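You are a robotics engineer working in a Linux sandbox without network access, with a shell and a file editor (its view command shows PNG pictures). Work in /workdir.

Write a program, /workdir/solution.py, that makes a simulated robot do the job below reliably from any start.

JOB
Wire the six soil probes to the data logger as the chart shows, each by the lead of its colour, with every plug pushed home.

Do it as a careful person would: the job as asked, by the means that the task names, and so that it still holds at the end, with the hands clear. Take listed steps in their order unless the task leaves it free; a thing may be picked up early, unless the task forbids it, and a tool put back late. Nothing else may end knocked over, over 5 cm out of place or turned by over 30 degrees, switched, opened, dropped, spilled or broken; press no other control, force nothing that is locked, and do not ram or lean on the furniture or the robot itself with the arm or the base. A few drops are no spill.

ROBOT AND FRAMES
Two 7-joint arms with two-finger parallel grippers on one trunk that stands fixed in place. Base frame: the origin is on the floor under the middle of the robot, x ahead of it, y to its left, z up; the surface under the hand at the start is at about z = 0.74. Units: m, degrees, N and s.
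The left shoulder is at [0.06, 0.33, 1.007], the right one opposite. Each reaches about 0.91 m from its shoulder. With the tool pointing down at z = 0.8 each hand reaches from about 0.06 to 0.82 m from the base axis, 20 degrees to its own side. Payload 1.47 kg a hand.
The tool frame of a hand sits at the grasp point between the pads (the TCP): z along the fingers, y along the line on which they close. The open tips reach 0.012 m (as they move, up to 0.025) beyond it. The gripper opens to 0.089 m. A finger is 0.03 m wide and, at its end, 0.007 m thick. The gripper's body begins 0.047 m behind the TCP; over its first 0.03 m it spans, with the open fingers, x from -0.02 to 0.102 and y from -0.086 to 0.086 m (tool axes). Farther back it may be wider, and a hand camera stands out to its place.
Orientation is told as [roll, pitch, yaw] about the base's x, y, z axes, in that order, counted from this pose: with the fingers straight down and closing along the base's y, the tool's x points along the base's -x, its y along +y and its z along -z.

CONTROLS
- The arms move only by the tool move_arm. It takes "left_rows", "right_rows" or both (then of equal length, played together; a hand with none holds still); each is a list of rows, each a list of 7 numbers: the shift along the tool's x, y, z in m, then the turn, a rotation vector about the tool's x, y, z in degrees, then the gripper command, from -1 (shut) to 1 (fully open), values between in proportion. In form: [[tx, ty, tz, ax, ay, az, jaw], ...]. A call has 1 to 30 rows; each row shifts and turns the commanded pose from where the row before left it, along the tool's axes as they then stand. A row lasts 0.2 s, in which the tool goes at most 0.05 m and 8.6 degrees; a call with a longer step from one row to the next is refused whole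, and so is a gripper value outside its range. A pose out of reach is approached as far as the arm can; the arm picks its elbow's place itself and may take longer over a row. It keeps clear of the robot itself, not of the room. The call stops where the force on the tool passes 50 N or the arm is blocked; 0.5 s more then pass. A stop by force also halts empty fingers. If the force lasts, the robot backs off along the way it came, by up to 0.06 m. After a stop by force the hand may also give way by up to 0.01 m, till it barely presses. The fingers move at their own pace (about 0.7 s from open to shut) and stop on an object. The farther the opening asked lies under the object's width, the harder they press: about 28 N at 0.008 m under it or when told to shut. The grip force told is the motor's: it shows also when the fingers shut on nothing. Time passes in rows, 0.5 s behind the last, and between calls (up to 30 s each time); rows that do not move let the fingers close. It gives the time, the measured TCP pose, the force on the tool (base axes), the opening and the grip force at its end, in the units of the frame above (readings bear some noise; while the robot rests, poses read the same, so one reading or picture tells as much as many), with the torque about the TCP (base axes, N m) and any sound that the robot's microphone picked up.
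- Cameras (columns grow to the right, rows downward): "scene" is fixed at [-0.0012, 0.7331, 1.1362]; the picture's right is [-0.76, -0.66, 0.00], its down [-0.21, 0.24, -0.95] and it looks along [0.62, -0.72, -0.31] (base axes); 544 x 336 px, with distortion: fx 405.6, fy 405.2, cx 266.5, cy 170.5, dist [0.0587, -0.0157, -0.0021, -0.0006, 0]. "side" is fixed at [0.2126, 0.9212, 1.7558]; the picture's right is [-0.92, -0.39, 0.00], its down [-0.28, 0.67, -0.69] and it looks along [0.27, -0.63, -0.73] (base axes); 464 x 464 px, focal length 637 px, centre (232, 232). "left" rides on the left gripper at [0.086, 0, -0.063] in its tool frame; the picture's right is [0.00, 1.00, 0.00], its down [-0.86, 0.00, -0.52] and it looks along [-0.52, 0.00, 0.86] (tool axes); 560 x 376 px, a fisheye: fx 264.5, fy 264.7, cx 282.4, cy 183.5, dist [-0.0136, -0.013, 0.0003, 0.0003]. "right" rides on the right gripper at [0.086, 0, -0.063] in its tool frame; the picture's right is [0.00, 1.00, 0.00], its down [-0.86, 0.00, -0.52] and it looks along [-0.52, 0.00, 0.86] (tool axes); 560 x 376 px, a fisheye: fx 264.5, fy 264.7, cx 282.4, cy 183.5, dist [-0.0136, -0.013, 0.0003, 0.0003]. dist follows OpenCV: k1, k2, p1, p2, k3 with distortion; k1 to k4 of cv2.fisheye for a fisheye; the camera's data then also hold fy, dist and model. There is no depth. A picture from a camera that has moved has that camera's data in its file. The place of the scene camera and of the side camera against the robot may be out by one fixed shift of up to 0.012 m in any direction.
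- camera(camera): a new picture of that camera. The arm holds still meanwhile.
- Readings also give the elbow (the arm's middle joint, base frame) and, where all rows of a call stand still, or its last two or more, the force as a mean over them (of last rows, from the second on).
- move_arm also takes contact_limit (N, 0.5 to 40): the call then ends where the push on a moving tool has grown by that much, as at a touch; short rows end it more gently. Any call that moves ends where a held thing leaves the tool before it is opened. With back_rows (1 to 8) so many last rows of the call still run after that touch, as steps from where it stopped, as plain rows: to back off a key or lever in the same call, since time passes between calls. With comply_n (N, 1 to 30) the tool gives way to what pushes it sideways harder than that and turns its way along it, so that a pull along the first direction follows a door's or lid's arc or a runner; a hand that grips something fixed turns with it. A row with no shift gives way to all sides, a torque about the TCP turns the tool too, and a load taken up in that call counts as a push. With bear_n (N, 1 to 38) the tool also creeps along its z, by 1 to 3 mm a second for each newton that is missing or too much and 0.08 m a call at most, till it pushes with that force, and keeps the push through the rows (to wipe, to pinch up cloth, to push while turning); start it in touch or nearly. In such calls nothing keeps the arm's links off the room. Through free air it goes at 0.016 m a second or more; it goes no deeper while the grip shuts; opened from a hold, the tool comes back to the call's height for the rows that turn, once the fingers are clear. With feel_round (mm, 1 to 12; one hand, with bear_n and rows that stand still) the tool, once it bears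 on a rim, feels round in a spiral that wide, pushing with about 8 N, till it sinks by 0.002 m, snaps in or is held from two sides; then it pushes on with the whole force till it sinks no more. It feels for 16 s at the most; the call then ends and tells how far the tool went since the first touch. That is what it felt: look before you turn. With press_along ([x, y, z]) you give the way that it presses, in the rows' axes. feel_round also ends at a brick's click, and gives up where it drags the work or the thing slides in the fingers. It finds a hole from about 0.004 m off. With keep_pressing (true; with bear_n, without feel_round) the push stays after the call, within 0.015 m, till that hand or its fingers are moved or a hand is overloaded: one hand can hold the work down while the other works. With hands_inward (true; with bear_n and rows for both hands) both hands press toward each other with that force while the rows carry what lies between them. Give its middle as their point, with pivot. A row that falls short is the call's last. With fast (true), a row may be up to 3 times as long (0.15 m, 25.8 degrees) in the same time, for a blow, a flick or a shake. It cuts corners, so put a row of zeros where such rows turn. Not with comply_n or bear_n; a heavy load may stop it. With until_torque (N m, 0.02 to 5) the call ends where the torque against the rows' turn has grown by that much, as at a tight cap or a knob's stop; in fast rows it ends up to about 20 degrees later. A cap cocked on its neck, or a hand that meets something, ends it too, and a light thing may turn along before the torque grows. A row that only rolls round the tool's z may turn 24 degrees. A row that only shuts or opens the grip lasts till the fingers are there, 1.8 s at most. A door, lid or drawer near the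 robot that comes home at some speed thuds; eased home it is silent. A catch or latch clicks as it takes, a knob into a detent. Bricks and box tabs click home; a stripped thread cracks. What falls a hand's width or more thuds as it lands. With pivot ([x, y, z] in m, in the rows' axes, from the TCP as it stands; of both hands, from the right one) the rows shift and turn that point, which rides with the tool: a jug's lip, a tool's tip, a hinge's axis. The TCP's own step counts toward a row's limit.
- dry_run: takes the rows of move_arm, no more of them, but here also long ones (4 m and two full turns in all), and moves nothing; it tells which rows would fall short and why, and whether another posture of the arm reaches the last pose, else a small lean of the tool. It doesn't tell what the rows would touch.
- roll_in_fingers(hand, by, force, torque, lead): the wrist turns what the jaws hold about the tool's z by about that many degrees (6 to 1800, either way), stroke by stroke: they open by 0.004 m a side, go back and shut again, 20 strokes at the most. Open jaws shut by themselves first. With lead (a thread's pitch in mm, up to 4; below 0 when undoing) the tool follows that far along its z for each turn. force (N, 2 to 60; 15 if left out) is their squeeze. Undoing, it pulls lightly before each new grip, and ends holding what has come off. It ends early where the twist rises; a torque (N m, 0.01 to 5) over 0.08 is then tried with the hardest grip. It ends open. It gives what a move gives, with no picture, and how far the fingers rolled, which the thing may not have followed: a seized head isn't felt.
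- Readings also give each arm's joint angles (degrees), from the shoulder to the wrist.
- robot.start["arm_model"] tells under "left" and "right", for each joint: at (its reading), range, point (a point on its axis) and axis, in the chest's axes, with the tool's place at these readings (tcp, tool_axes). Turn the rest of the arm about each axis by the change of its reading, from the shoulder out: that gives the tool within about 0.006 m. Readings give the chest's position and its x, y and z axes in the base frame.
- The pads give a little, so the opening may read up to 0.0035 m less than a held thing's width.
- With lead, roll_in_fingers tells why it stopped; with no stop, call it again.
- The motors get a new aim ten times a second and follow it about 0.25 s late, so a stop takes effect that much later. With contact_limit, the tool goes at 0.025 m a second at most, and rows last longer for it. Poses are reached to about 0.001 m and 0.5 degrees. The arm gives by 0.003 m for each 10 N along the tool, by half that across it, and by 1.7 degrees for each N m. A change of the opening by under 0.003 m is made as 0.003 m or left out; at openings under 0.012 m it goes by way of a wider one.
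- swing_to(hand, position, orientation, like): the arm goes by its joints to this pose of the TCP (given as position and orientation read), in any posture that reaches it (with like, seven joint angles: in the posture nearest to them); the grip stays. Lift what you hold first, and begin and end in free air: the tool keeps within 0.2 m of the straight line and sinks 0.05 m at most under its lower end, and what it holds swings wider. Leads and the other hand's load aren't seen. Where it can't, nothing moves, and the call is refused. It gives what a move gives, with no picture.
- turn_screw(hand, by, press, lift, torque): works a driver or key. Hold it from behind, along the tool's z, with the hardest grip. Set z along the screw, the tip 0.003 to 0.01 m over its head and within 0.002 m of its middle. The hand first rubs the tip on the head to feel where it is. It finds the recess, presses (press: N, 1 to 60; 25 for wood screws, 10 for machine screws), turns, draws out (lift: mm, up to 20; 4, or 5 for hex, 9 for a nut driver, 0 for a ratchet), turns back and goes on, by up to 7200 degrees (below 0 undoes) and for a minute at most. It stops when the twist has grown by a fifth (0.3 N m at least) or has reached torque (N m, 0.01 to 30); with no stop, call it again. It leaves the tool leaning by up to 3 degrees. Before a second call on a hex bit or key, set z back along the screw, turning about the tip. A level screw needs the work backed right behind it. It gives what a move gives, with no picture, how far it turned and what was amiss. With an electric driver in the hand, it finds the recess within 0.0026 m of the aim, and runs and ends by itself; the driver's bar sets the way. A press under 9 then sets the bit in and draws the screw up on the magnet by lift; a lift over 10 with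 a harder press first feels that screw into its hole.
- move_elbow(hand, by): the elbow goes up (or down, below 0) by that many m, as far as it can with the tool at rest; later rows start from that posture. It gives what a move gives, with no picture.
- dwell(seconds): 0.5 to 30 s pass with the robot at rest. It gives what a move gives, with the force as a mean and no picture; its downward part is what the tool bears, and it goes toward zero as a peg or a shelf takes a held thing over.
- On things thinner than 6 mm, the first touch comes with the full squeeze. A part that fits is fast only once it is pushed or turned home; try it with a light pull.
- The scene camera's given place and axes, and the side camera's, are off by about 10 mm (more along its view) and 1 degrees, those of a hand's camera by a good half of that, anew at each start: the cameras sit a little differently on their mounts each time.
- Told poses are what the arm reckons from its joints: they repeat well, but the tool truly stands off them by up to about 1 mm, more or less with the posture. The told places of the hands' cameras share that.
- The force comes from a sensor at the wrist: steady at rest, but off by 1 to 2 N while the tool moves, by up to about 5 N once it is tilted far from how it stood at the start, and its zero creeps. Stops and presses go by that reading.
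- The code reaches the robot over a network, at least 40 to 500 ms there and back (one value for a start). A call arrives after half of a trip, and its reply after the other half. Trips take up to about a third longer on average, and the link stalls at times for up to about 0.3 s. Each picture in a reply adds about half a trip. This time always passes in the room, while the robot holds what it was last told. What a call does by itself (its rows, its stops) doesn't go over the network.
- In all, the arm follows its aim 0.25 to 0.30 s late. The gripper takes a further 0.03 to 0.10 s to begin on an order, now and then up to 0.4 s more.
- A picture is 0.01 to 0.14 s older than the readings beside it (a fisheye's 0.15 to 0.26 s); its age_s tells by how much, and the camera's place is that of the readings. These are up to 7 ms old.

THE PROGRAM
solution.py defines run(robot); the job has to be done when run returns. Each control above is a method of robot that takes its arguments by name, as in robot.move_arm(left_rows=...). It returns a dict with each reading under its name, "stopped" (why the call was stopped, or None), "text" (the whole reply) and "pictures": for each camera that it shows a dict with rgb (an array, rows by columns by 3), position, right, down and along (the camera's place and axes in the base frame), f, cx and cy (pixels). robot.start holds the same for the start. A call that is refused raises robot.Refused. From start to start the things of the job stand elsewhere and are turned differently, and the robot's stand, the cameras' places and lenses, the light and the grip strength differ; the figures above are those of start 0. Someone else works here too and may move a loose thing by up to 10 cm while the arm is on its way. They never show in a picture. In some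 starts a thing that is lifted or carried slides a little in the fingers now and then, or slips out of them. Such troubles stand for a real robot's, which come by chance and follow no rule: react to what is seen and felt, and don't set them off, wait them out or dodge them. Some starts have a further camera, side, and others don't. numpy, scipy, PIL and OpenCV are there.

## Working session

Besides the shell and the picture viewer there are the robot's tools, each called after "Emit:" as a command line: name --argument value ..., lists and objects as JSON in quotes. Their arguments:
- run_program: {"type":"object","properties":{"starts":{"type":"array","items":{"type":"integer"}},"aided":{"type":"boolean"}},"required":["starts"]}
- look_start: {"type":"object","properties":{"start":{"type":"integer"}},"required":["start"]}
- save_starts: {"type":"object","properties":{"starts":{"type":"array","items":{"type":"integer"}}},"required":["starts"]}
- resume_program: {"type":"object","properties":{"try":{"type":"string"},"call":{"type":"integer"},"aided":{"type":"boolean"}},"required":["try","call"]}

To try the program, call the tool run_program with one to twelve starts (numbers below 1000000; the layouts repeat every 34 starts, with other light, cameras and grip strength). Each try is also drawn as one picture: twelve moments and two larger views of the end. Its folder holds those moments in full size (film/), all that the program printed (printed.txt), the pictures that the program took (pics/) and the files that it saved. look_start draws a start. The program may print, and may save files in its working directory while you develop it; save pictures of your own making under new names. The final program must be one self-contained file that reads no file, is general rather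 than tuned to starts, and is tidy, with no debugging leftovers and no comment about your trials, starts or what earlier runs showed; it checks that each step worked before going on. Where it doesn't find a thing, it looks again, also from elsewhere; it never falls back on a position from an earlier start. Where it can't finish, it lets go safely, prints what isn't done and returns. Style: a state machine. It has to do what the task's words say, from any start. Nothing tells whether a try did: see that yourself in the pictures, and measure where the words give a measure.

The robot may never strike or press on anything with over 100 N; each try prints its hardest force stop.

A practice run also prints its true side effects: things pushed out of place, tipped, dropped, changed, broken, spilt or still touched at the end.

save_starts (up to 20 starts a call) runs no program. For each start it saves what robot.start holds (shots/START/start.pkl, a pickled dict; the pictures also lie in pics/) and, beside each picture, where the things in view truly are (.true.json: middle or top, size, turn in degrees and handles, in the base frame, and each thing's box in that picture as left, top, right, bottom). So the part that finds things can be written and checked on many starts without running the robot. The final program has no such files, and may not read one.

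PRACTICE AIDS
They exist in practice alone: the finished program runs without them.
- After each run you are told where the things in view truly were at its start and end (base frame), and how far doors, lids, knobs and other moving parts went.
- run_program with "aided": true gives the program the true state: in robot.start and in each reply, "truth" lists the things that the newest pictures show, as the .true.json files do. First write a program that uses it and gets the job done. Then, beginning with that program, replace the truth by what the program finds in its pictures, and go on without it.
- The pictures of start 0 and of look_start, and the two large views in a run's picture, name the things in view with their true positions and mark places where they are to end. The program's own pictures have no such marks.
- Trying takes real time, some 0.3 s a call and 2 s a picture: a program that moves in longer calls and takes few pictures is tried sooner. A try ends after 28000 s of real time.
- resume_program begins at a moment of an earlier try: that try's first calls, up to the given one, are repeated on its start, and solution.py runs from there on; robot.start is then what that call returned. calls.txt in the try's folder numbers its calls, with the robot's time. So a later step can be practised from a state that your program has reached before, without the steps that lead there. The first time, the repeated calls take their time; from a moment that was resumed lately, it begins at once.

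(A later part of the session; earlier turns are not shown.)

```bash
cd /workdir && cat src/p7_job.py | head -420
```

```text
# ---------------------------------------------------------------- the job

SURVEY_STATIONS = [  # from the logger: back and to the arm's own side; then height, lean and outward yaw
    (0.18, 0.00, 0.95, 45, 0), (0.17, 0.02, 0.92, 20, 25), (0.16, 0.17, 0.93, 35, 20), (0.14, 0.12, 0.92, 0, 10),
    (0.17, 0.13, 0.94, -20, 20), (0.17, 0.03, 0.92, 0, 50), (0.20, 0.03, 0.94, -10, 85)]
TABLE_STATIONS = SURVEY_STATIONS[3:]
STATION_SHIFTS = np.array([[0, 0, 0], [-0.03, 0.05, 0.02], [0.02, -0.04, 0.01]])
BARREL_GAPS = (0.0115, 0.0138)  # what the gripper reads with a barrel, and nothing else, between its pads
EMPTY_GAP = 0.0015
STANDOFF = 0.02
RIDGE_DEPTH = 0.009  # up to here a pin slides in freely
MOST_TROUBLES, MOST_STEPS = 30, 400


class State(Enum):
    SURVEY = auto()    # find the boxes, read the chart, find the plugs
    PLAN = auto()      # choose the next plug, its socket and the arm
    SEARCH = auto()    # look for plugs that are missing
    LOOK = auto()      # see the plug afresh from above
    RAKE = auto()      # draw it away from a box
    GRIP = auto()
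    PUT_DOWN = auto()  # lay it where it can be gripped better
    CARRY = auto()
    AIM = auto()       # measure the socket's place
    FEEL = auto()      # find the hole with the pin
    PUSH = auto()
    REGRIP = auto()    # take the plug anew where it sticks in its socket
    RELEASE = auto()
    RECOVER = auto()
    INSPECT = auto()
    FINISH = auto()
    END = auto()


class Job:
    """The state machine. The method of a state's name does its step and returns the next state."""

    def __init__(self, robot):
        readings = dict(robot.start)
        self.arms = {hand: Arm(robot, hand, readings) for hand in HANDS}
        self.arm = self.arms["left"]  # the arm at work; the other one is parked
        self.middle = np.array([0.62, 0.05, TABLE_Z])  # where the work centres, until the logger is found
        self.bench = self.route = None
        self.held = None  # the plug in the hand's frame
        self.overhead = None  # the last view of the plug from above
        self.unloaded = None  # the force and the torque that the sensor reads just before the pin touches
        self.failed = None  # the state that ran into the last trouble
        self.steps = self.troubles = self.searches = self.regrips = 0

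    def step(self, state):
        self.steps += 1
        left = min(MOST_STEPS - self.steps, MOST_TROUBLES - self.troubles)
        if left < (0 if self.held is None else -10):
            state = State.FINISH
        try:
            return getattr(self, state.name.lower())()
        except Trouble as trouble:
            print(f"{state.name}: {trouble}")
            self.troubles, self.failed = self.troubles + 1, state
            return State.END if state is State.FINISH else State.RECOVER

    # ------------------------------------------------------------ looking about

    def engage(self, arm, posture, place, axes, rest=0):
        """Brings an empty hand to a pose in free air, with the other hand out of its way."""
        if arm is not self.arm:
            self.arm.park(parking(self.arm.side, self.middle))
            self.arm = arm
        arm.adopt(posture, place, axes)
        arm.travel(place, axes, rest)

    def tour(self, arm, stations, shift):
        """The views from these stations."""
        for number, (back, aside, z, lean, yaw) in enumerate(stations):
            place = at_height(self.middle + [-back, arm.side * aside, 0], z) + shift
            least = arm.side * arm.model.azimuth(place) + (45 if arm.hand == "right" else 30) * DEG
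            axes = attitude(arm.side * max(yaw * DEG, least), lean * DEG)
            place = arm.model.within_reach(place, axes)
            if number == 0:
                self.engage(arm, ELBOW_UP[arm.hand], place, axes, rest=3)
            else:
                arm.travel(place, axes, rest=3)
            yield arm.look()

    def find_the_boxes(self):
        arm, boxes, views = self.arms["right"], {}, []
        for x, y in ((0.45, 0.04), (0.43, 0.14), (0.45, -0.06), (0.39, 0.08), (0.50, 0.0)):
            self.engage(arm, ELBOW_UP["right"], np.array([x, y, 1.0]), attitude(0, 45 * DEG), rest=3)
            views.append(arm.look())
            loggers = find_boxes(views[-1], "logger")
            if loggers:
                self.middle = boxes.setdefault(LOGGER, loggers[0]).middle
                for planter in find_boxes(views[-1], "planter"):
                    boxes.setdefault(LOGGER + (1 if planter.middle[1] < self.middle[1] else -1), planter)
            if len(boxes) == 3:
                return [boxes[i] for i in range(3)], views
        raise Trouble("the logger and the planters are not all in sight")

    def survey(self):
        boxes, chart_views = self.find_the_boxes()
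        shift = STATION_SHIFTS[self.troubles % len(STATION_SHIFTS)]
        tours = {hand: list(self.tour(arm, SURVEY_STATIONS, shift)) for hand, arm in self.arms.items()}
        views = chart_views + tours["right"] + tours["left"]
        boxes, mounts, misses = calibrate(views, boxes)
        if np.median(np.concatenate(misses)) > 0.6:
            raise Trouble("the views of the sockets don't agree")
        points = table_grid(boxes)[::4, ::4]
        for hand, arm in self.arms.items():
            table = np.vstack([view.sample(points)[open_table(view, points, boxes)] for view in tours[hand]])
            arm.mount, arm.grey = mounts[hand], np.median(np.log(table + 6), 0)
        for view in views:
            view.grey = self.arms[view.hand].grey
        for box in boxes:
            box.labels = learn_labels(views, box)
        sockets = read_chart(chart_views + [tour[0] for tour in tours.values()], boxes)
        if sockets is None:
            raise Trouble("the chart can't be read")
        self.bench = Bench(self.arms, boxes, sockets)
        plugs = [plug for tour in tours.values() for view in tour[-len(TABLE_STATIONS):]
                 for plug in self.bench.update(view)]
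        self.bench.front = min([plug.middle[0] for plug in plugs if plug.score > 0.85], default=self.bench.front)
        return State.PLAN

    def search(self):
        if self.searches >= 2 * len(STATION_SHIFTS):
            return State.FINISH
        arm = self.arm if self.searches % 2 == 0 else self.arms[HANDS[self.arm.hand == HANDS[0]]]
        shift = STATION_SHIFTS[self.searches // 2]
        self.searches += 1
        for view in self.tour(arm, TABLE_STATIONS, shift):
            if self.bench.update(view):
                break
        return State.PLAN

    def track(self, number):
        """Measures a box's place anew. Returns how far it has moved."""
        arm, box, filled = self.arm, self.bench.boxes[number], self.bench.filled(number)
        for step in (np.zeros(3), 0.025 * (UP - box.inward + box.across), 0.025 * (UP - box.inward - 2 * box.across)):
            if step.any():
                arm.shift(step, rest=3, contact_limit=6)
            view = arm.look()
            found = track_box(view, box, filled) or track_box(view, search_box(view, box), filled)
            if found:
                self.bench.boxes[number] = found
                return norm(found.sockets - box.sockets).max()
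        raise Trouble(f"the sockets of a {box.kind} are not in sight")

    # ------------------------------------------------------------ on the table

    def plan(self):
        if all(socket.done for socket in self.bench.sockets):
            return State.INSPECT
        self.route = self.bench.next_route()
        if self.route is None:
            return State.SEARCH
        self.bench.attempts[self.route.plug.colour] += 1
        return State.LOOK

    def look(self):
        bench, route = self.bench, self.route
        place, axes = route.pose
        place = route.arm.model.within_reach(at_height(place, TRAVEL_Z), axes)
        self.engage(route.arm, route.posture, place, axes, rest=3)
        bench.stance = route.arm, route.posture
        if abs(self.arm.gap - GRIP_GAP) > 0.002:
            self.arm.set_gap(GRIP_GAP)
        self.overhead = self.arm.look()
        bench.forget(route.plug)
        plug = min((plug for plug in bench.update(self.overhead) if plug.colour == route.plug.colour),
                   key=lambda plug: norm(plug.middle - route.plug.middle) - 0.02 * plug.score, default=None)
        if plug is None or norm(plug.middle - route.plug.middle) > 0.025:
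            return State.PLAN
        plug, *_ = plugs = [fit_plug([self.overhead], seen, np.array([0.01, 0.01, 0.0005, 0.3, 0.02]))
                            for seen in [plug, *bench.neighbours(plug)]]
        for fitted in plugs:
            if fitted.score > 0.5:
                bench.note(bench.resting(fitted))
        self.route = bench.route(bench.resting(plug), route.socket)
        if self.route is None:
            return State.PLAN
        if bench.stance != (self.route.arm, self.route.posture) or self.arm.angle_to(self.route.pose[1]) > 35 * DEG:
            return State.LOOK
        return State.GRIP if self.route.grip else State.RAKE

    def rake(self):
        arm, (place, axes) = self.arm, self.route.pose
        arm.move((place + 0.1 * UP, axes))
        arm.set_gap(0)
        arm.move((place + 0.018 * UP, axes), contact_limit=4)
        arm.feel_toward(place + 0.0015 * UP, 3, 0.0015)
        arm.feel_toward(arm.aim[0] + self.route.stroke, 8, 0.004)
        arm.rise()
        arm.set_gap(GRIP_GAP)
        self.bench.missed_places.append(place + FINGER_DEPTH * axes[:, 2])
        self.bench.forget(self.route.plug)
        self.bench.note(replace(self.route.plug, middle=self.route.plug.middle + 0.8 * self.route.stroke))
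        return State.PLAN

    def grip(self):
        bench, route, arm = self.bench, self.route, self.arm
        place, axes = route.pose
        arm.move((place - 0.1 * axes[:, 2], axes))
        arm.move((place - 0.04 * axes[:, 2], axes), rest=2, contact_limit=6)
        plug = fit_plug([self.overhead, arm.look()], route.plug, np.array([0.005, 0.005, 0.001, 0.2, 0.05]))
        if plug.score < 0.4 or norm(plug.middle - route.plug.middle) > 0.006:
            raise Trouble(f"the {plug.colour} plug is not where it was")
        plug = bench.resting(plug)
        place, axes = bench.grip_pose(plug, route.grip)
        if not self.close_on(place, axes) or (route.spot is None and arm.gap < BARREL_GAPS[0]):
            bench.missed_places.append(place + FINGER_DEPTH * axes[:, 2])
            raise Trouble(f"the fingers don't get the {plug.colour} plug alone")
        bench.forget(plug)
        held = plug.seen_from(arm.place, hand_frame(arm.axes))
        self.held = replace(held, middle=held.middle * [1, 0, 1], yaw=0.0)
        self.first_sight = self.see_held(arm.look())
        if plug.clutter[(PLUG_SPAN > -route.grip.ahead) & (PLUG_SPAN < 28)].max(initial=0) > 0.5:
            arm.shift(0.002 * UP - 0.035 * heading(plug.yaw), contact_limit=6)
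        return State.CARRY if route.spot is None else State.PUT_DOWN

    def close_on(self, place, axes):
        """Feels down to the table round a plug and shuts the fingers. Returns whether they hold one thing."""
        arm, back = self.arm, -axes[:, 2]
        arm.move((place + 0.018 * back, axes), contact_limit=6)
        if not arm.feel_toward(place + 0.006 * back, 4, 0.002):
            arm.feel_toward(place - 0.003 * back, 4, 0.0008)
        arm.shift(0.0007 * UP)
        if arm.place[2] - place[2] > 0.006:
            return False
        arm.set_gap(0)
        if arm.gap > BARREL_GAPS[1]:  # a lead that lies beside the plug may be caught too
            arm.set_gap(GRIP_GAP)
            arm.move((place + 0.0045 * UP, axes))
            arm.set_gap(0)
        return EMPTY_GAP < arm.gap < BARREL_GAPS[1]

    def see_held(self, view):
        """The plug as the view shows it between the fingers, in the hand's frame."""
        place, frame = self.arm.place, hand_frame(self.arm.axes)
        expected = self.held.seen_from(-place @ frame, frame.T)
        return fit_plug([view], expected, np.array([0.005, 0.001, 0.001, 0.03, 0.1])).seen_from(place, frame)

    def check_hold(self):
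        if self.arm.gap < EMPTY_GAP:
            raise Trouble(f"the {self.held.colour} plug has slipped out of the fingers")

    def put_down(self):
        bench, arm, spot = self.bench, self.arm, self.route.spot
        place, axes = bench.grip_pose(spot, replace(self.route.grip, aside=0))
        arm.move(*bench.carry_path(arm.pose, (place + 0.015 * UP, axes)), contact_limit=6)
        self.check_hold()
        arm.feel_toward(place + 0.001 * UP, 3, 0.001)
        arm.set_gap(GRIP_GAP)
        self.held = None
        bench.note(spot)
        self.route = bench.route(spot, self.route.socket)
        return State.LOOK if self.route else State.PLAN

    # ------------------------------------------------------------ into the socket

    def socket_pose(self, depth):
        return self.bench.socket_pose(self.route.socket, self.held, self.route.roll, depth)

    def pin(self):
        """The tip of the held plug."""
        return self.arm.place + hand_frame(self.arm.axes) @ self.held.tip

    def depth(self):
        """How deep the pin is in its socket, if the plug still sits in the fingers as it was gripped."""
        return (self.pin() - self.bench.place_of(self.route.socket)) @ self.bench.boxes[self.route.socket.box].inward

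    def carry(self):
        place, axes = self.socket_pose(-STANDOFF)
        self.arm.move(*self.bench.carry_path(self.arm.pose, (place + 0.055 * UP, axes)), rest=3, contact_limit=6)
        self.check_hold()
        return State.AIM

    def aim(self):
        return State.CARRY if self.track(self.route.socket.box) > 0.012 else State.FEEL

    def feel(self):
        arm, inward = self.arm, self.bench.boxes[self.route.socket.box].inward
        before = self.socket_pose(-0.004)
        arm.move(self.socket_pose(-STANDOFF), before, rest=2, contact_limit=6)
        self.check_hold()
        self.unloaded, self.regrips = (arm.force, arm.torque), 0
        for width in (3, 6):
            arm.press(inward, 5, rest=3, feel_round=width)
            print("  depth", self.depth(), (arm.place - before[0]) @ np.cross(inward, UP), (arm.place - before[0])[2])
            if self.depth() > RIDGE_DEPTH - 0.0025:
                return State.PUSH
            arm.move(before)
        self.bench.missed_sockets.append((self.route.socket, *self.bench.stance))
        raise Trouble(f"the {self.held.colour} plug doesn't find its socket")

    def push(self):
        """Pushes till the plug snaps home. Twisted to and fro, it goes in with less force than would shift the box.

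        The farther a socket lies from its box's middle, the less force it takes to turn the box away.
        """
        bench, arm, socket = self.bench, self.arm, self.route.socket
        box = bench.boxes[socket.box]
        most = 16.5 - 50 * norm(bench.place_of(socket) - box.middle)
        arm.heard = ""
        for force in np.minimum(max(10, most - 3) + 0.75 * np.arange(8), most):
            mouth = self.pin() - self.depth() * box.inward
            load = arm.force - self.unloaded[0]
            moment = arm.torque - self.unloaded[1] - np.cross(mouth - arm.place, load)
            shift, turn = (part - (part @ box.inward) * box.inward for part in ((load - 1.5 * UP) / 3500, 8 * moment))
            arm.twist(mouth, box.inward, force - self.unloaded[0] @ box.inward,
                      np.clip(shift, -0.001, 0.001), np.clip(turn, -0.6, 0.6))
            print("  push", force, self.depth() * 1000, arm.force - self.unloaded[0], moment)
            if "snap" in arm.heard:
                return State.RELEASE
            if self.depth() > PIN_LENGTH + 0.001:
                break
        return State.REGRIP

    def regrip(self):
        """A plug that is slow to go in creeps back in the fingers, till they would touch the box."""
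        bench, arm, socket = self.bench, self.arm, self.route.socket
        self.regrips += 1
        if self.regrips > 2:
            bench.missed_sockets.append((socket, *bench.stance))
            raise Trouble(f"the {socket.colour} plug doesn't go home")
        arm.set_gap(GRIP_GAP)
        self.draw_back()
        print("  moved", self.track(socket.box))
        place, axes = self.socket_pose(RIDGE_DEPTH + 0.001)
        arm.move((place + 0.03 * UP, axes), (place, axes), rest=2, contact_limit=4)
        self.unloaded = arm.force, arm.torque
        arm.set_gap(0)
        self.check_hold()
        return State.PUSH

    def draw_back(self):
        """Takes the open fingers off a plug in a socket, to where the camera sees the box."""
        arm, inward = self.arm, self.bench.boxes[self.route.socket.box].inward
        arm.aim = arm.pose
        arm.move((arm.place - 0.003 * inward, arm.axes), (arm.place + 0.045 * UP - 0.025 * inward, arm.axes), rest=2)

    def release(self):
        socket = self.route.socket
        self.held, socket.done, self.searches = None, True, 0
        self.bench.attempts[socket.colour] = 0
        self.arm.set_gap(GRIP_GAP)
        self.draw_back()
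        self.track(socket.box)
        return State.PLAN

    # ------------------------------------------------------------ setbacks and the end

    def recover(self):
        """Lays down what the hand still holds, and looks at the table again."""
        bench, arm, route = self.bench, self.arm, self.route
        arm.aim = arm.pose
        if self.held and arm.jaw == -1 and arm.gap > EMPTY_GAP:
            if self.failed in (State.FEEL, State.REGRIP):
                self.withdraw()
            if self.failed not in (State.PUT_DOWN, State.RECOVER):
                plug = Plug(route.plug.colour, at_height(arm.place, route.plug.middle[2]), attitude_angles(arm.axes)[0])
                relay = bench.relay_route([replace(route, plug=plug, pose=arm.pose)], route.socket)
                self.route = replace(route, spot=relay.spot if relay else route.plug)
                return State.PUT_DOWN
            arm.feel_toward(at_height(arm.place, bench.table_z + FINGER_DEPTH), 4, 0.003)
        if abs(arm.gap - GRIP_GAP) > 0.002:
            arm.set_gap(GRIP_GAP)
        if self.held:
            self.held, self.searches = None, 0
        arm.rise()
        if bench is None:
            return State.SURVEY
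        bench.update(arm.look())
        return State.PLAN

    def withdraw(self):
        """Draws the held plug out of its socket, with the twist that lets it go lightly."""
        arm, inward = self.arm, self.bench.boxes[self.route.socket.box].inward
        for force in (4, 5, 6, 7, 8):
            if self.depth() > 0:
                arm.twist(self.pin(), -inward, force + self.unloaded[0] @ inward)
        arm.move(self.socket_pose(min(self.depth(), -2 * STANDOFF)), contact_limit=8)

    def inspect(self):
        return State.FINISH

    def finish(self):
        arm = self.arm
        arm.set_gap(GRIP_GAP)
        arm.park(parking(arm.side, self.middle))
        if self.bench is None:
            print("Not done: no probe is wired.")
        else:
            for socket in self.bench.sockets:
                if not socket.done:
                    print(f"Not done: the {socket.colour} lead is not plugged into its {self.bench.boxes[socket.box].kind}.")
        return State.END


def run(robot):
    job, state = Job(robot), State.SURVEY
    while state is not State.END:
        state = job.step(state)
```

```bash
cd /workdir && cat src/p5_arm.py src/p1_geometry.py
```

```text
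# ---------------------------------------------------------------- the arms

FULL_GAP = 0.0888
TRAVEL_Z = 0.93
TWIST_SWING = 12  # degrees to either side
TWIST = np.array([1, 1, -1, -1, -1, -1, 1, 1]) * TWIST_SWING / 2


@dataclass(frozen=True)
class Posture:
    """A side for the elbow: its swivel, the span that counts as this side, and joint angles in degrees."""
    swivel: float
    span: tuple
    joints: tuple


ELBOW_IN = Posture(-60 * DEG, (-85 * DEG, -42 * DEG), (106, 52, -98, 106, 50, 86))
ELBOW_UP = {  # the right elbow never goes outward, as the wall is close on that side
    "right": Posture(-25 * DEG, (-42 * DEG, -14 * DEG), (107, 18, -83, 110, 19, 68)),
    "left": Posture(10 * DEG, (-6 * DEG, 35 * DEG), (25, 5, 5, 111, 0, 66)),
}


class Kinematics:
    """Where the elbow and the wrist stand for a pose of the tool.

    The swivel tells the elbow's place round the line from shoulder to wrist: 0 is on top, below 0 inward.
    """

    def __init__(self, start, hand):
        model = start["arm_model"][hand]
        points, axes = np.array(model["point"]), unit(np.array(model["axis"]))
        self.side = 1 if hand == "left" else -1
        self.shoulder = points[0] + start["chest position"]
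        self.upper_arm, self.forearm = norm(points[3] - points[0]), norm(points[4] - points[3])
        self.crank = np.arccos(abs(unit(points[4] - points[3]) @ axes[4]))
        self.hand_length = abs((model["tcp"] - points[4]) @ axes[6])
        self.hand_offset = norm(np.cross(model["tcp"] - points[4], axes[6]))

    def azimuth(self, place):
        return np.arctan2(place[1] - self.shoulder[1], place[0] - self.shoulder[0])

    def solve(self, place, axes, swivel):
        """The last joint's angle, the distance from shoulder to wrist, and the elbow's place."""
        fingers = axes[:, 2]
        top = place - self.hand_length * fingers - self.shoulder
        offset = unit(top)
        for _ in range(8):
            wrist = top - self.hand_offset * offset
            line, stretch = unit(wrist), norm(wrist)
            outward = unit(np.array([-line[1], line[0], 0]))
            bulge = np.cos(swivel) * np.cross(line, outward) + np.sin(swivel) * self.side * outward
            bend = np.arccos(np.clip((stretch ** 2 + self.forearm ** 2 - self.upper_arm ** 2)
                                     / (2 * stretch * self.forearm), -1, 1))
            ahead = np.cos(bend + self.crank) * line - np.sin(bend + self.crank) * bulge
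            offset = unit(ahead - (ahead @ fingers) * fingers)
        elbow = self.shoulder + wrist - self.forearm * (np.cos(bend) * line - np.sin(bend) * bulge)
        return -self.side * np.arctan2(offset @ axes[:, 1], -offset @ axes[:, 0]) % (2 * np.pi) - np.pi, stretch, elbow

    def within_reach(self, place, axes):
        """The place, drawn in toward the shoulder as far as it takes to get there with ease."""
        inward = unit(at_height(self.shoulder - place, 0))
        while self.solve(place, axes, 0)[1] > 0.6:
            place = place + 0.01 * inward
        return place

    def whole_turns(self, start, start_joint, goal, goal_joint):
        """The whole turns that the wrist's stop adds to the short way from one pose to another."""
        short_way = wrap(attitude_angles(goal[1])[0] - attitude_angles(start[1])[0])
        sweep = self.azimuth(goal[0]) - self.azimuth(start[0])
        return round((self.side * (goal_joint - start_joint) + sweep - short_way) / (2 * np.pi))


class Arm:
    """One arm with its gripper and camera. `readings` is shared by both arms and kept up to date."""

    def __init__(self, robot, hand, readings):
        self.robot, self.hand, self.readings = robot, hand, readings
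        self.model = Kinematics(robot.start, hand)
        self.side = self.model.side
        self.jaw = 1.0
        self.mount, self.grey = np.zeros(6), np.zeros(3)
        self.heard = ""
        self.aim = self.pose  # the commanded pose; the measured one scatters round it

    def _read(self, name):
        return np.array(self.readings[f"{self.hand}_{name}"], float)

    @property
    def place(self):
        return self._read("position")

    @property
    def axes(self):
        return Rotation.from_euler("xyz", self._read("orientation"), degrees=True).as_matrix() @ FINGERS_DOWN

    @property
    def pose(self):
        return self.place, self.axes

    @property
    def joints(self):
        return np.radians(self._read("joint angles"))

    @property
    def swivel(self):
        pose, elbow = self.pose, self._read("elbow")
        return min(np.arange(-100, 90, 5) * DEG, key=lambda swivel: norm(self.model.solve(*pose, swivel)[2] - elbow))

    @property
    def force(self):
        return self._read("contact_force")

    @property
    def torque(self):
        return self._read("wrist_torque")

    @property
    def gap(self):
        return float(self._read("finger_gap"))

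    def _call(self, control, **arguments):
        """Returns whether the control ran to its end."""
        try:
            reply = control(**arguments)
        except self.robot.Refused as refusal:
            raise Trouble(f"the {self.hand} arm refused a move ({refusal})") from refusal
        self.readings.update(reply)
        self.heard += "".join(line for line in reply["text"].splitlines() if line.startswith("heard"))
        return not reply["stopped"]

    def play(self, steps, rest=0, **options):
        """Runs steps (shift and turn in the tool's axes), then rests. False if it was stopped."""
        rows = [[*map(float, step), self.jaw] for step in [*steps, *np.zeros((rest, 6))]]
        ended = all(self._call(self.robot.move_arm, **{f"{self.hand}_rows": rows[i:i + 30]}, **options)
                    for i in range(0, len(rows), 30))
        place, axes = self.aim
        for step in steps:
            place, axes = place + axes @ step[:3], axes @ Rotation.from_rotvec(step[3:], degrees=True).as_matrix()
        trust = 0.25 if ended and self.is_at(place, axes, 0.002) else 1.0
        turn = Rotation.from_matrix(self.axes @ axes.T).as_rotvec()
        self.aim = place + trust * (self.place - place), Rotation.from_rotvec(trust * turn).as_matrix() @ axes
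        return ended

    def steps(self, *poses, stride=0.04, turns=0):
        """Steps through the poses. Each turn goes the short way, the first plus so many whole turns."""
        place, angles, steps = self.aim[0], attitude_angles(self.aim[1]), []
        for goal, axes in poses:
            change = wrap(attitude_angles(axes) - angles) + [2 * np.pi * turns, 0, 0]
            count = int(max(1, np.ceil(norm(goal - place) / stride), np.ceil(np.abs(change).sum() / (8.4 * DEG))))
            for i in range(count):
                before, after = (attitude(*(angles + change * k / count)) for k in (i, i + 1))
                steps.append([*(goal - place) @ before / count,
                              *Rotation.from_matrix(before.T @ after).as_rotvec(degrees=True)])
            place, angles, turns = goal, angles + change, 0
        return steps

    def angle_to(self, axes):
        return Rotation.from_matrix(self.axes.T @ axes).magnitude()

    def is_at(self, place, axes, within=0.006):
        return norm(self.place - place) < within and self.angle_to(axes) < 3 * DEG

    def move(self, *poses, stride=0.04, turns=0, rest=0, **options):
        """Goes through the poses and checks that it got to the last."""
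        if not self.play(self.steps(*poses, stride=stride, turns=turns), rest, **options):
            raise Trouble(f"the {self.hand} arm was stopped on its way")
        if not self.is_at(*poses[-1]):
            self.play(self.steps(poses[-1], stride=stride), rest, **options)
        if not self.is_at(*poses[-1]):
            raise Trouble(f"the {self.hand} arm fell short of its goal")

    def feel_toward(self, place, force, stride):
        """Creeps toward a place. Returns whether it touched something on the way."""
        return not self.play(self.steps((place, self.aim[1]), stride=stride), contact_limit=force)

    def shift(self, by, **options):
        self.move((self.aim[0] + by, self.aim[1]), **options)

    def press(self, along, force, **options):
        """Pushes along a direction with a force, as told by the sensor."""
        self.play(options.pop("steps", []), bear_n=float(force), press_along=(along @ self.axes).tolist(), **options)
        self.aim = self.pose

    def twist(self, point, along, force, shift=np.zeros(3), turn=np.zeros(3)):
        """Pushes along a line through the point while it turns to and fro about that line.

        Meanwhile the point also makes the shift and the turn, which is in degrees.
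        """
        axes = self.axes
        steps = [[*shift / len(TWIST) @ axes, *(angle * along + turn / len(TWIST)) @ axes] for angle in TWIST]
        self.press(along, force, steps=steps, pivot=((point - self.place) @ axes).tolist())

    def set_gap(self, gap):
        self.jaw = 2 * gap / FULL_GAP - 1
        self.play([], rest=1)

    def rise(self):
        if self.place[2] < TRAVEL_Z - 0.02:
            self.move((self.model.within_reach(at_height(self.place, TRAVEL_Z), self.axes), self.axes))

    def travel(self, place, axes, rest=0):
        """Takes the empty hand to a pose in free air, turning the way that its wrist allows."""
        self.rise()
        self.move((place, axes), turns=self.turns_to(place, axes, self.swivel), rest=rest)

    def turns_to(self, place, axes, swivel):
        last_joint = self.model.solve(place, axes, swivel)[0]
        return self.model.whole_turns(self.pose, self.joints[6], (place, axes), last_joint)

    def take_posture(self, posture, last_joint):
        """Swings the empty hand to a place in free air where the elbow can change sides."""
        self.rise()
        place = np.array([0.48, 0.08 * self.side, 0.98])
        last_joint = np.clip(last_joint, -135 * DEG, 135 * DEG)
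        turn = last_joint - self.model.solve(place, attitude(0), posture.swivel)[0]
        axes, like = attitude(self.side * turn), [*posture.joints, last_joint / DEG]
        orientation = Rotation.from_matrix(axes @ FINGERS_DOWN).as_euler("xyz", degrees=True)
        if not self._call(self.robot.swing_to, hand=self.hand, position=place.tolist(),
                          orientation=orientation.tolist(), like=[float(angle) for angle in like]):
            self.aim = self.pose
            raise Trouble(f"the {self.hand} arm was stopped in a swing")
        self.aim = place, axes

    def adopt(self, posture, place, axes):
        """Puts the elbow on the posture's side, unless it is there, for work at this pose."""
        if not posture.span[0] <= self.swivel <= posture.span[1]:
            self.take_posture(posture, self.model.solve(place, axes, posture.swivel)[0])

    def park(self, place):
        """Takes the empty hand out of the other's way. The right elbow goes inward, away from the wall."""
        axes = attitude(self.model.azimuth(place) - self.side * np.sign(self.joints[6]) * 45 * DEG)
        if self.hand == "right":
            self.adopt(ELBOW_IN, place, axes)
        self.travel(place, axes)

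    def look(self):
        return View(self.robot.camera(camera=self.hand)["pictures"][self.hand], self.hand, self.mount, self.grey)


"""Wires six soil probes to a data logger as the chart behind the logger shows.

The hand cameras find the sockets, the chart and the plugs. A state machine then takes one plug
after the other from the table, feels it into its socket and pushes it home.
Lengths are in metres and angles in radians, unless they are said to be in degrees.
"""
from collections import Counter
from dataclasses import dataclass, field, replace
from enum import Enum, auto

import cv2
import numpy as np
from scipy.ndimage import maximum_filter
from scipy.optimize import least_squares, linear_sum_assignment
from scipy.spatial.transform import Rotation
from scipy.special import expit

UP = np.array([0.0, 0.0, 1.0])
DEG = np.pi / 180
HANDS = ("right", "left")
FINGERS_DOWN = np.diag([-1.0, 1.0, -1.0])


class Trouble(Exception):
    """A step did not work."""


# ---------------------------------------------------------------- geometry

def wrap(angle):
    return (angle + np.pi) % (2 * np.pi) - np.pi


def norm(v):
    return np.linalg.norm(v, axis=-1)


def unit(v):
    return v / norm(v)[..., None]


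def heading(yaw, rise=0.0):
    return np.array([np.cos(yaw) * np.cos(rise), np.sin(yaw) * np.cos(rise), np.sin(rise)])


def at_height(point, z):
    return np.array([point[0], point[1], z])


def grid(origin, right, down, columns, rows):
    return origin + columns[None, :, None] * right + rows[:, None, None] * down


def attitude(yaw, lean=0.0, roll=0.0):
    """Tool axes: the fingers lean toward the heading, and the whole is rolled about the heading."""
    return Rotation.from_euler("ZXY", [yaw, roll, -lean]).as_matrix() @ FINGERS_DOWN


def attitude_angles(axes):
    yaw, roll, pitch = Rotation.from_matrix(axes @ FINGERS_DOWN).as_euler("ZXY")
    return np.array([yaw, -pitch, roll])


class View:
    """A picture of a fisheye hand camera, with the camera's place."""

    def __init__(self, picture, hand, mount, grey=None):
        self.hand, self.grey = hand, grey
        self.rgb = np.asarray(picture["rgb"])
        self.focal = np.array([picture["f"], picture.get("fy", picture["f"])])
        self.centre = np.array([picture["cx"], picture["cy"]])
        self.dist = np.array(picture["dist"], float)
        self.told_place = np.array(picture["position"], float)
        self.told_axes = np.column_stack([picture["right"], picture["down"], picture["along"]])
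        self.remount(mount)

    def remount(self, mount):
        """Corrects the told place by a shift and a turn in the camera's own axes."""
        self.place = self.told_place + self.told_axes @ mount[:3]
        self.axes = self.told_axes @ Rotation.from_rotvec(mount[3:]).as_matrix()

    def _bent(self, angle):
        return angle * np.polyval([*self.dist[3::-1], 1.0], angle ** 2)

    def pixel(self, points):
        local = (points - self.place) @ self.axes
        radius = norm(local[..., :2]) + 1e-12
        scale = self._bent(np.arctan2(radius, local[..., 2])) / radius
        return local[..., :2] * scale[..., None] * self.focal + self.centre

    def ray(self, pixels):
        offset = (pixels - self.centre) / self.focal
        radius = angle = norm(offset) + 1e-12
        for _ in range(6):
            angle = angle + radius - self._bent(angle)
        sideways = offset * (np.sin(angle) / radius)[..., None]
        return np.concatenate([sideways, np.cos(angle)[..., None]], -1) @ self.axes.T

    def shows(self, points, margin=6):
        pixels = self.pixel(points)
        inside = (pixels > margin) & (pixels < np.array(self.rgb.shape[1::-1]) - margin)
        return inside.all(-1) & (norm((pixels - self.centre) / self.focal) < 1.0)

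    def sample(self, points, image=None):
        pixels = self.pixel(points).astype(np.float32)
        image = self.rgb if image is None else image
        return cv2.remap(image.astype(np.float32), pixels[..., 0], pixels[..., 1], cv2.INTER_LINEAR)
```

```bash
cd /workdir && cat src/p6_plan.py
```

```text
# ---------------------------------------------------------------- what is where, and what to do next

GRIP_GAP = 0.022
CARRY_HEIGHT = 0.09
FINGER_DEPTH = 0.0245
FINGER_TIPS = np.array([[x, y * side, FINGER_DEPTH] for x in np.linspace(-0.016, 0.016, 9)
                        for y in (0.011, 0.0145, 0.018) for side in (1, -1)])
GRIPPER_SECTIONS = np.array([  # tool z, least and greatest x, half width
    [0.0245, -0.016, 0.016, 0.018], [0.011, -0.016, 0.016, 0.025], [-0.018, -0.016, 0.016, 0.027],
    [-0.032, -0.014, 0.014, 0.044], [-0.043, -0.007, 0.007, 0.062], [-0.05, -0.007, 0.007, 0.062],
    [-0.045, -0.024, 0.024, 0.048], [-0.065, -0.026, 0.026, 0.053], [-0.085, -0.028, 0.028, 0.05],
    [-0.105, -0.03, 0.03, 0.049], [-0.085, -0.055, -0.03, 0.018], [-0.05, 0.075, 0.108, 0.016]])
OPEN_HULL, SHUT_HULL = (np.array([[x, y * (half - closing * (z > -0.02)), z] for z, low, high, half in GRIPPER_SECTIONS
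                                  for x in np.linspace(low, high, 3) for y in np.linspace(-1, 1, 5)])
                        for closing in (0, GRIP_GAP / 2))
LEAST_CLEARANCE = 0.005
RAKE_ROLL, RAKE_STROKE = 38 * DEG, 0.045
SOCKET_ROLLS = np.radians([0, 7, -7, 14, -14])
RELAY_COST, RAKE_COST = 0.15, 0.25  # over that of the easiest way straight into a socket


@dataclass(frozen=True)
class Grip:
    """The fingers' lean and roll in degrees, and the barrel's place from the pads' middle in millimetres."""
    lean: int
    roll: int
    ahead: int
    aside: int = 0


# A firm grip lets the barrel's front stand out, so that it can be pushed home.
# A slight one, also on the boot or the pin, serves to lay the plug elsewhere.
FIRM_GRIPS = [Grip(lean, roll, 9) for lean, roll in ((7, 0), (7, 7), (7, -7), (12, 0), (7, 12), (7, -12))]
SLIGHT_GRIPS = [Grip(0, roll, ahead) for roll in (0, 7, -7, 12, -12, 16, -16, 20, -20)
                for ahead in (9, -5, 18, -16, 32, -32) if abs(roll) <= 12 or abs(ahead) < 20]


def hand_frame(axes):
    """The tool's axes named like the base's: x toward the held plug's pin, z up."""
    return axes @ FINGERS_DOWN


def parking(side, middle):
    """Where the hand of this side waits while the other one works round the middle."""
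    return np.array([0.33, np.clip(middle[1] + 0.4 * side, -0.38, 0.56), 0.97])


@dataclass
class Route:
    """A way to take a plug into a socket. With a spot, or with a stroke of the shut fingers that rakes it
    away from a box, it only gets the plug to a better place on the table."""
    arm: Arm
    posture: Posture
    plug: Plug
    pose: tuple  # of the hand, down at the plug
    cost: float
    grip: Grip = None
    socket: Socket = None
    roll: float = 0.0  # of the hand at the socket
    spot: Plug = None
    stroke: np.ndarray = None


def cheapest(routes):
    return min((route for route in routes if route is not None), key=lambda route: route.cost, default=None)


class Bench:
    """The boxes, the sockets and the loose plugs as last seen, and the routes that they allow."""

    def __init__(self, arms, boxes, sockets):
        self.arms, self.boxes, self.sockets = arms, boxes, sockets
        self.table_z = np.mean([box.middle[2] for box in boxes]) - SOCKET_HEIGHT
        self.loose = {colour: [] for colour in HUES}
        self.points = table_grid(boxes)
        self.room = np.zeros(self.points.shape[:2])
        self.front = boxes[LOGGER].middle[0]  # the table reaches at least this far toward the robot
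        self.stance = None  # the arm at work and its posture
        self.attempts = Counter()  # by colour, since its last plug went home
        self.missed_places = []  # where the fingers failed to get a plug
        self.missed_sockets = []  # where a plug failed to go in, and with which stance

    def place_of(self, socket):
        return self.boxes[socket.box].sockets[socket.number]

    def seated(self, socket):
        """The plug as it stands when it is home in the socket."""
        box = self.boxes[socket.box]
        return Plug(socket.colour, self.place_of(socket) - BARREL_HALF * box.inward, box.yaw)

    def resting(self, plug):
        """A loose plug as it can lie: flat on the table, unless it was clearly seen to lie on something."""
        rise = plug.rise if abs(plug.rise) > 4 * DEG else 0.0
        lowest = self.table_z + BARREL_RADIUS + BARREL_HALF * abs(np.sin(rise))
        return replace(plug, middle=at_height(plug.middle, max(plug.middle[2], lowest)), rise=rise)

    def empty(self, colour):
        return [socket for socket in self.sockets if socket.colour == colour and not socket.done]

    def wanted(self, colour):
        """The best seen loose plugs of a colour, as many as it has empty sockets."""
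        return self.loose[colour][:len(self.empty(colour))]

    def filled(self, box):
        return [socket.number for socket in self.sockets if socket.box == box and socket.done]

    def box_distance(self, points):
        return np.min([box.distance(points) for box in self.boxes], 0)

    def update(self, view):
        """Notes the plugs and the free room that the view shows. Returns the plugs."""
        points, visible = self.points, open_table(view, self.points, self.boxes)
        rays = unit(points - view.place)
        for socket in self.sockets:
            if socket.done:
                visible &= sum(self.seated(socket).outline(view.place, rays, 0.001)) < 0.1
        maps = {name: image * visible for name, image in colour_maps(view, points, MAP_STEP).items()}
        found = [plug for colour in HUES if self.empty(colour) for plug in find_plugs(maps, points, MAP_STEP, colour)]
        bare = visible & (sum(maps.values()) < 0.6) & (np.log(view.sample(points).max(2) + 6) > view.grey.max() - 1)
        for plug in found:
            bare &= norm(points - plug.tip) > 0.003
        bare = cv2.morphologyEx(bare.astype(np.uint8), cv2.MORPH_CLOSE, np.ones((2, 2), np.uint8))
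        self.room = cv2.distanceTransform(bare, cv2.DIST_L2, 3) * MAP_STEP
        for colour, plugs in self.loose.items():
            plugs = [replace(plug, score=0.98 * plug.score) for plug in plugs
                     if self.room.flat[norm(points - plug.middle).argmin()] < 0.003]
            self.loose[colour] = distinct(plugs + [plug for plug in found if plug.colour == colour])[:2]
        return found

    def forget(self, plug):
        self.loose[plug.colour] = [other for other in self.loose[plug.colour]
                                   if norm(other.middle - plug.middle) > PLUG_SPACING]

    def note(self, plug):
        self.forget(plug)
        self.loose[plug.colour].insert(0, plug)

    def neighbours(self, plug):
        return [other for colour in HUES for other in self.wanted(colour)
                if PLUG_SPACING < norm(other.middle - plug.middle) < 0.06]

    # ------------------------------------------------------------ poses of the hand

    def grip_pose(self, plug, grip):
        """The pose round a lying plug in which the fingers just touch the table."""
        axes = attitude(plug.yaw, grip.lean * DEG + plug.rise, grip.roll * DEG)
        line = plug.middle + axes[:, :2] @ [grip.ahead, grip.aside] / 1000
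        return line + axes[:, 2] * (self.table_z - (FINGER_TIPS @ axes[2]).min() - line[2]) / axes[2, 2], axes

    def socket_pose(self, socket, held, roll, depth):
        """The pose that puts the tip of a held plug this deep into the socket."""
        box = self.boxes[socket.box]
        axes = attitude(box.yaw, -held.rise, roll)
        return self.place_of(socket) + depth * box.inward - hand_frame(axes) @ held.tip, axes

    def clearance(self, place, axes, hull=OPEN_HULL):
        """How far the gripper stays from the boxes and from the plugs in them."""
        hull = place + hull @ axes.T
        return min([self.box_distance(hull).min()]
                   + [self.seated(socket).distance(hull).min() - 0.001 for socket in self.sockets if socket.done])

    def finger_room(self, plug, grip):
        """How far the fingers stay from this plug and from its neighbours when they come down round it."""
        place, axes = self.grip_pose(plug, grip)
        tips = place + FINGER_TIPS @ axes.T
        tips += np.outer(plug.middle[2] - tips[:, 2], axes[:, 2] / axes[2, 2])
        return min(other.distance(tips).min() for other in [plug, *self.neighbours(plug)])

    def last_joint(self, arm, posture, place, axes):
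        """The last joint's angle at a pose, or None where the arm can't well get there."""
        angle, stretch, elbow = arm.model.solve(place, axes, posture.swivel)
        middle = self.boxes[LOGGER].middle
        apart = min(norm((point - parking(-arm.side, middle))[:2]) for point in (place, place + 0.08 * axes[:, 0]))
        if 0.24 < stretch < 0.627 and -158 * DEG < angle < 165 * DEG and apart > 0.19 and elbow[1] > middle[1] - 0.42:
            return angle
        return None

    def joins(self, route, goal):
        """Whether the arm gets from the plug to a pose, turning the hand the short way."""
        joints = [self.last_joint(route.arm, route.posture, *pose) for pose in (route.pose, goal)]
        return None not in joints and route.arm.model.whole_turns(route.pose, joints[0], goal, joints[1]) == 0

    # ------------------------------------------------------------ routes

    def stances(self, plug, pose, cost, **details):
        """A route for each arm and posture that reaches the pose."""
        tips = pose[0] + FINGER_DEPTH * pose[1][:, 2]
        cost += sum(0.2 * ramp(norm(tips - place), 0.03, 0.005) for place in self.missed_places)
        return [Route(arm, posture, plug, pose, cost + 0.008 * ((arm, posture) != self.stance), **details)
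                for arm in self.arms.values() for posture in (ELBOW_UP[arm.hand], ELBOW_IN)
                if self.last_joint(arm, posture, *pose) is not None]

    def takes(self, plug, grips):
        """The ways to take hold of a plug, the cheapest first."""
        takes = []
        for grip in grips:
            tightness = {aside: 40 * max(0, 0.002 - self.finger_room(plug, replace(grip, aside=aside))) + 0.002 * abs(aside)
                         for aside in ((0, 2, -2, 4, -4, 6, -6) if self.neighbours(plug) else (0,))}
            grip = replace(grip, aside=min(tightness, key=tightness.get))
            pose = self.grip_pose(plug, grip)
            if self.clearance(*pose) > LEAST_CLEARANCE:
                cost = (0.002 * (grip.lean + abs(grip.roll) + abs(grip.ahead - 9)) + tightness[grip.aside]
                        + 0.4 * plug.clutter[np.abs(PLUG_SPAN + grip.ahead) < 20].max())
                takes += self.stances(plug, pose, cost, grip=grip)
        return sorted(takes, key=lambda take: take.cost)

    def into_socket(self, take, socket):
        """The take as a route to the socket, if the arm gets there with room to twist the plug. Else None."""
        held = take.plug.seen_from(take.pose[0], hand_frame(take.pose[1]))
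        for roll in SOCKET_ROLLS:
            home, *twisted = (self.socket_pose(socket, held, roll + turn * DEG, PIN_LENGTH + 0.006)
                              for turn in (0, TWIST_SWING, -TWIST_SWING))
            if self.joins(take, home):
                angle, stretch = np.abs([take.arm.model.solve(*pose, take.posture.swivel)[:2] for pose in twisted]).max(0)
                if stretch < 0.638 and angle < 170 * DEG:
                    misses = self.missed_sockets.count((socket, take.arm, take.posture))
                    cost = 0.15 * abs(roll) + max(0, angle / DEG - 150) / 1000 + max(0, stretch - 0.62) + 0.06 * misses
                    return replace(take, socket=socket, roll=roll, cost=take.cost + cost)
        return None

    def direct_route(self, plug, socket):
        best = None
        for take in self.takes(plug, FIRM_GRIPS):
            if best is None or take.cost < best.cost:
                best = cheapest([best, self.into_socket(take, socket)])
        return best

    def spots(self, plug):
        """Places and headings in which the plug could be laid down, the handiest first."""
        points, room = self.points[::16, ::16].reshape(-1, 3), self.room[::16, ::16].ravel()
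        usable = (self.box_distance(points) > 0.085) & (points[:, 0] > self.front) & (room > 0.006)
        for other in self.sockets:
            if other.colour == plug.colour and other.done:
                usable &= norm(points - self.place_of(other)) < 0.42
        spots = [(abs(norm(point - plug.middle) - 0.04) + 0.04 * abs(turn) + 8 * max(0, 0.032 - free),
                  Plug(plug.colour, point, wrap(plug.yaw + turn), score=1.0))
                 for point, free in zip(points[usable], room[usable]) for turn in np.arange(-150, 151, 30) * DEG]
        return [spot for _, spot in sorted(spots, key=lambda entry: entry[0])[:500]]

    def relay_route(self, takes, socket):
        """A route by one of the best takes to a free spot from which the plug can go straight to the socket."""
        takes = [take for take in takes if take.cost < takes[0].cost + 0.03][:6]
        for spot in self.spots(takes[0].plug) if takes else ():
            take = next((take for take in takes if self.joins(take, self.grip_pose(spot, take.grip))), None)
            onward = (self.direct_route(replace(spot, yaw=spot.yaw + spring), socket) for spring in (-0.2, 0.2))
            if take and all(route and route.cost < RELAY_COST for route in onward):
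                return replace(take, socket=socket, spot=spot, cost=take.cost + RELAY_COST)
        return None

    def rake_route(self, plug, socket):
        """A route that brings the shut fingers down between a box and a plug that lies close to it."""
        box, routes = min(self.boxes, key=lambda box: box.distance(plug.middle)), []
        for side in (1, -1) if box.distance(plug.middle) < 0.06 else ():
            axes = attitude(box.yaw + side * np.pi / 2, 0, -side * RAKE_ROLL)
            edge = axes @ [0, side * 0.007, FINGER_DEPTH]
            behind = [at_height(plug.middle + distance * box.inward, self.table_z) - edge
                      for distance in np.arange(0.018, 0.001, -0.002)]
            place = next((place for place in behind if self.clearance(place, axes, SHUT_HULL) > LEAST_CLEARANCE), None)
            if place is not None:
                routes += self.stances(plug, (place, axes), RAKE_COST, socket=socket, stroke=-RAKE_STROKE * box.inward)
        return cheapest(route for route in routes if self.joins(route, (route.pose[0] + route.stroke, route.pose[1])))

    def route(self, plug, socket):
        """The cheapest route for the plug, or None."""
        direct = self.direct_route(plug, socket)
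        if direct and direct.cost < RELAY_COST:
            return direct
        return cheapest([direct, self.relay_route(self.takes(plug, SLIGHT_GRIPS), socket), self.rake_route(plug, socket)])

    def carry_path(self, start, goal):
        """Poses that take a held plug from one pose to another, low over the table and round the boxes."""
        angles = attitude_angles(start[1])
        turn = wrap(attitude_angles(goal[1]) - angles)
        poses = [(at_height(start[0], max(start[0][2], self.table_z + 0.055)), start[1])]
        for share in np.linspace(0, 1, 7):
            place = at_height(start[0] + share * (goal[0] - start[0]), self.table_z + CARRY_HEIGHT)
            axes = attitude(*(angles + share * turn))
            while self.box_distance(place) < 0.085 or self.clearance(place, axes) < 0.01:
                place = place - 0.005 * self.boxes[LOGGER].inward
            poses.append((place, axes))
        return poses + [goal]

    def hindrance(self, plug, socket):
        """How much a lead in this socket would be in the way of picking up the other plugs."""
        box = self.boxes[socket.box]
        offsets = [other.middle - self.place_of(socket) for colour in HUES
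                   for other in self.wanted(colour) if other is not plug]
        return sum(ramp(abs(offset @ box.across), 0.05, 0.025) * ramp(-offset @ box.inward, 0.16, 0.06)
                   for offset in offsets)

    def next_route(self):
        """The route to take next, or None. First comes what lies near the boxes and is easy to get."""
        moves = []
        for colour in HUES:
            plugs, sockets = self.wanted(colour), self.empty(colour)
            effort = [[min(getattr(self.direct_route(plug, socket), "cost", 1), RELAY_COST) for socket in sockets]
                      for plug in plugs]
            for i, j in np.ndindex(len(plugs), len(sockets)):
                plug, socket = plugs[i], sockets[j]
                regret = effort[i][j] + effort[1 - i][1 - j] - effort[i][1 - j] - effort[1 - i][j] if len(plugs) > 1 else 0
                moves.append((np.clip(self.box_distance(plug.middle), 0.07, 0.16) + max(regret, 0) + 0.03 * len(sockets)
                              + 0.15 * self.hindrance(plug, socket) + 0.2 * effort[i][j] + 0.02 * self.attempts[colour]
                              + 0.05 * norm(self.place_of(socket) - plug.middle), plug, socket))
        routes = (self.route(plug, socket) for _, plug, socket in sorted(moves, key=lambda move: move[0]))
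        return next((route for route in routes if route), None)
```

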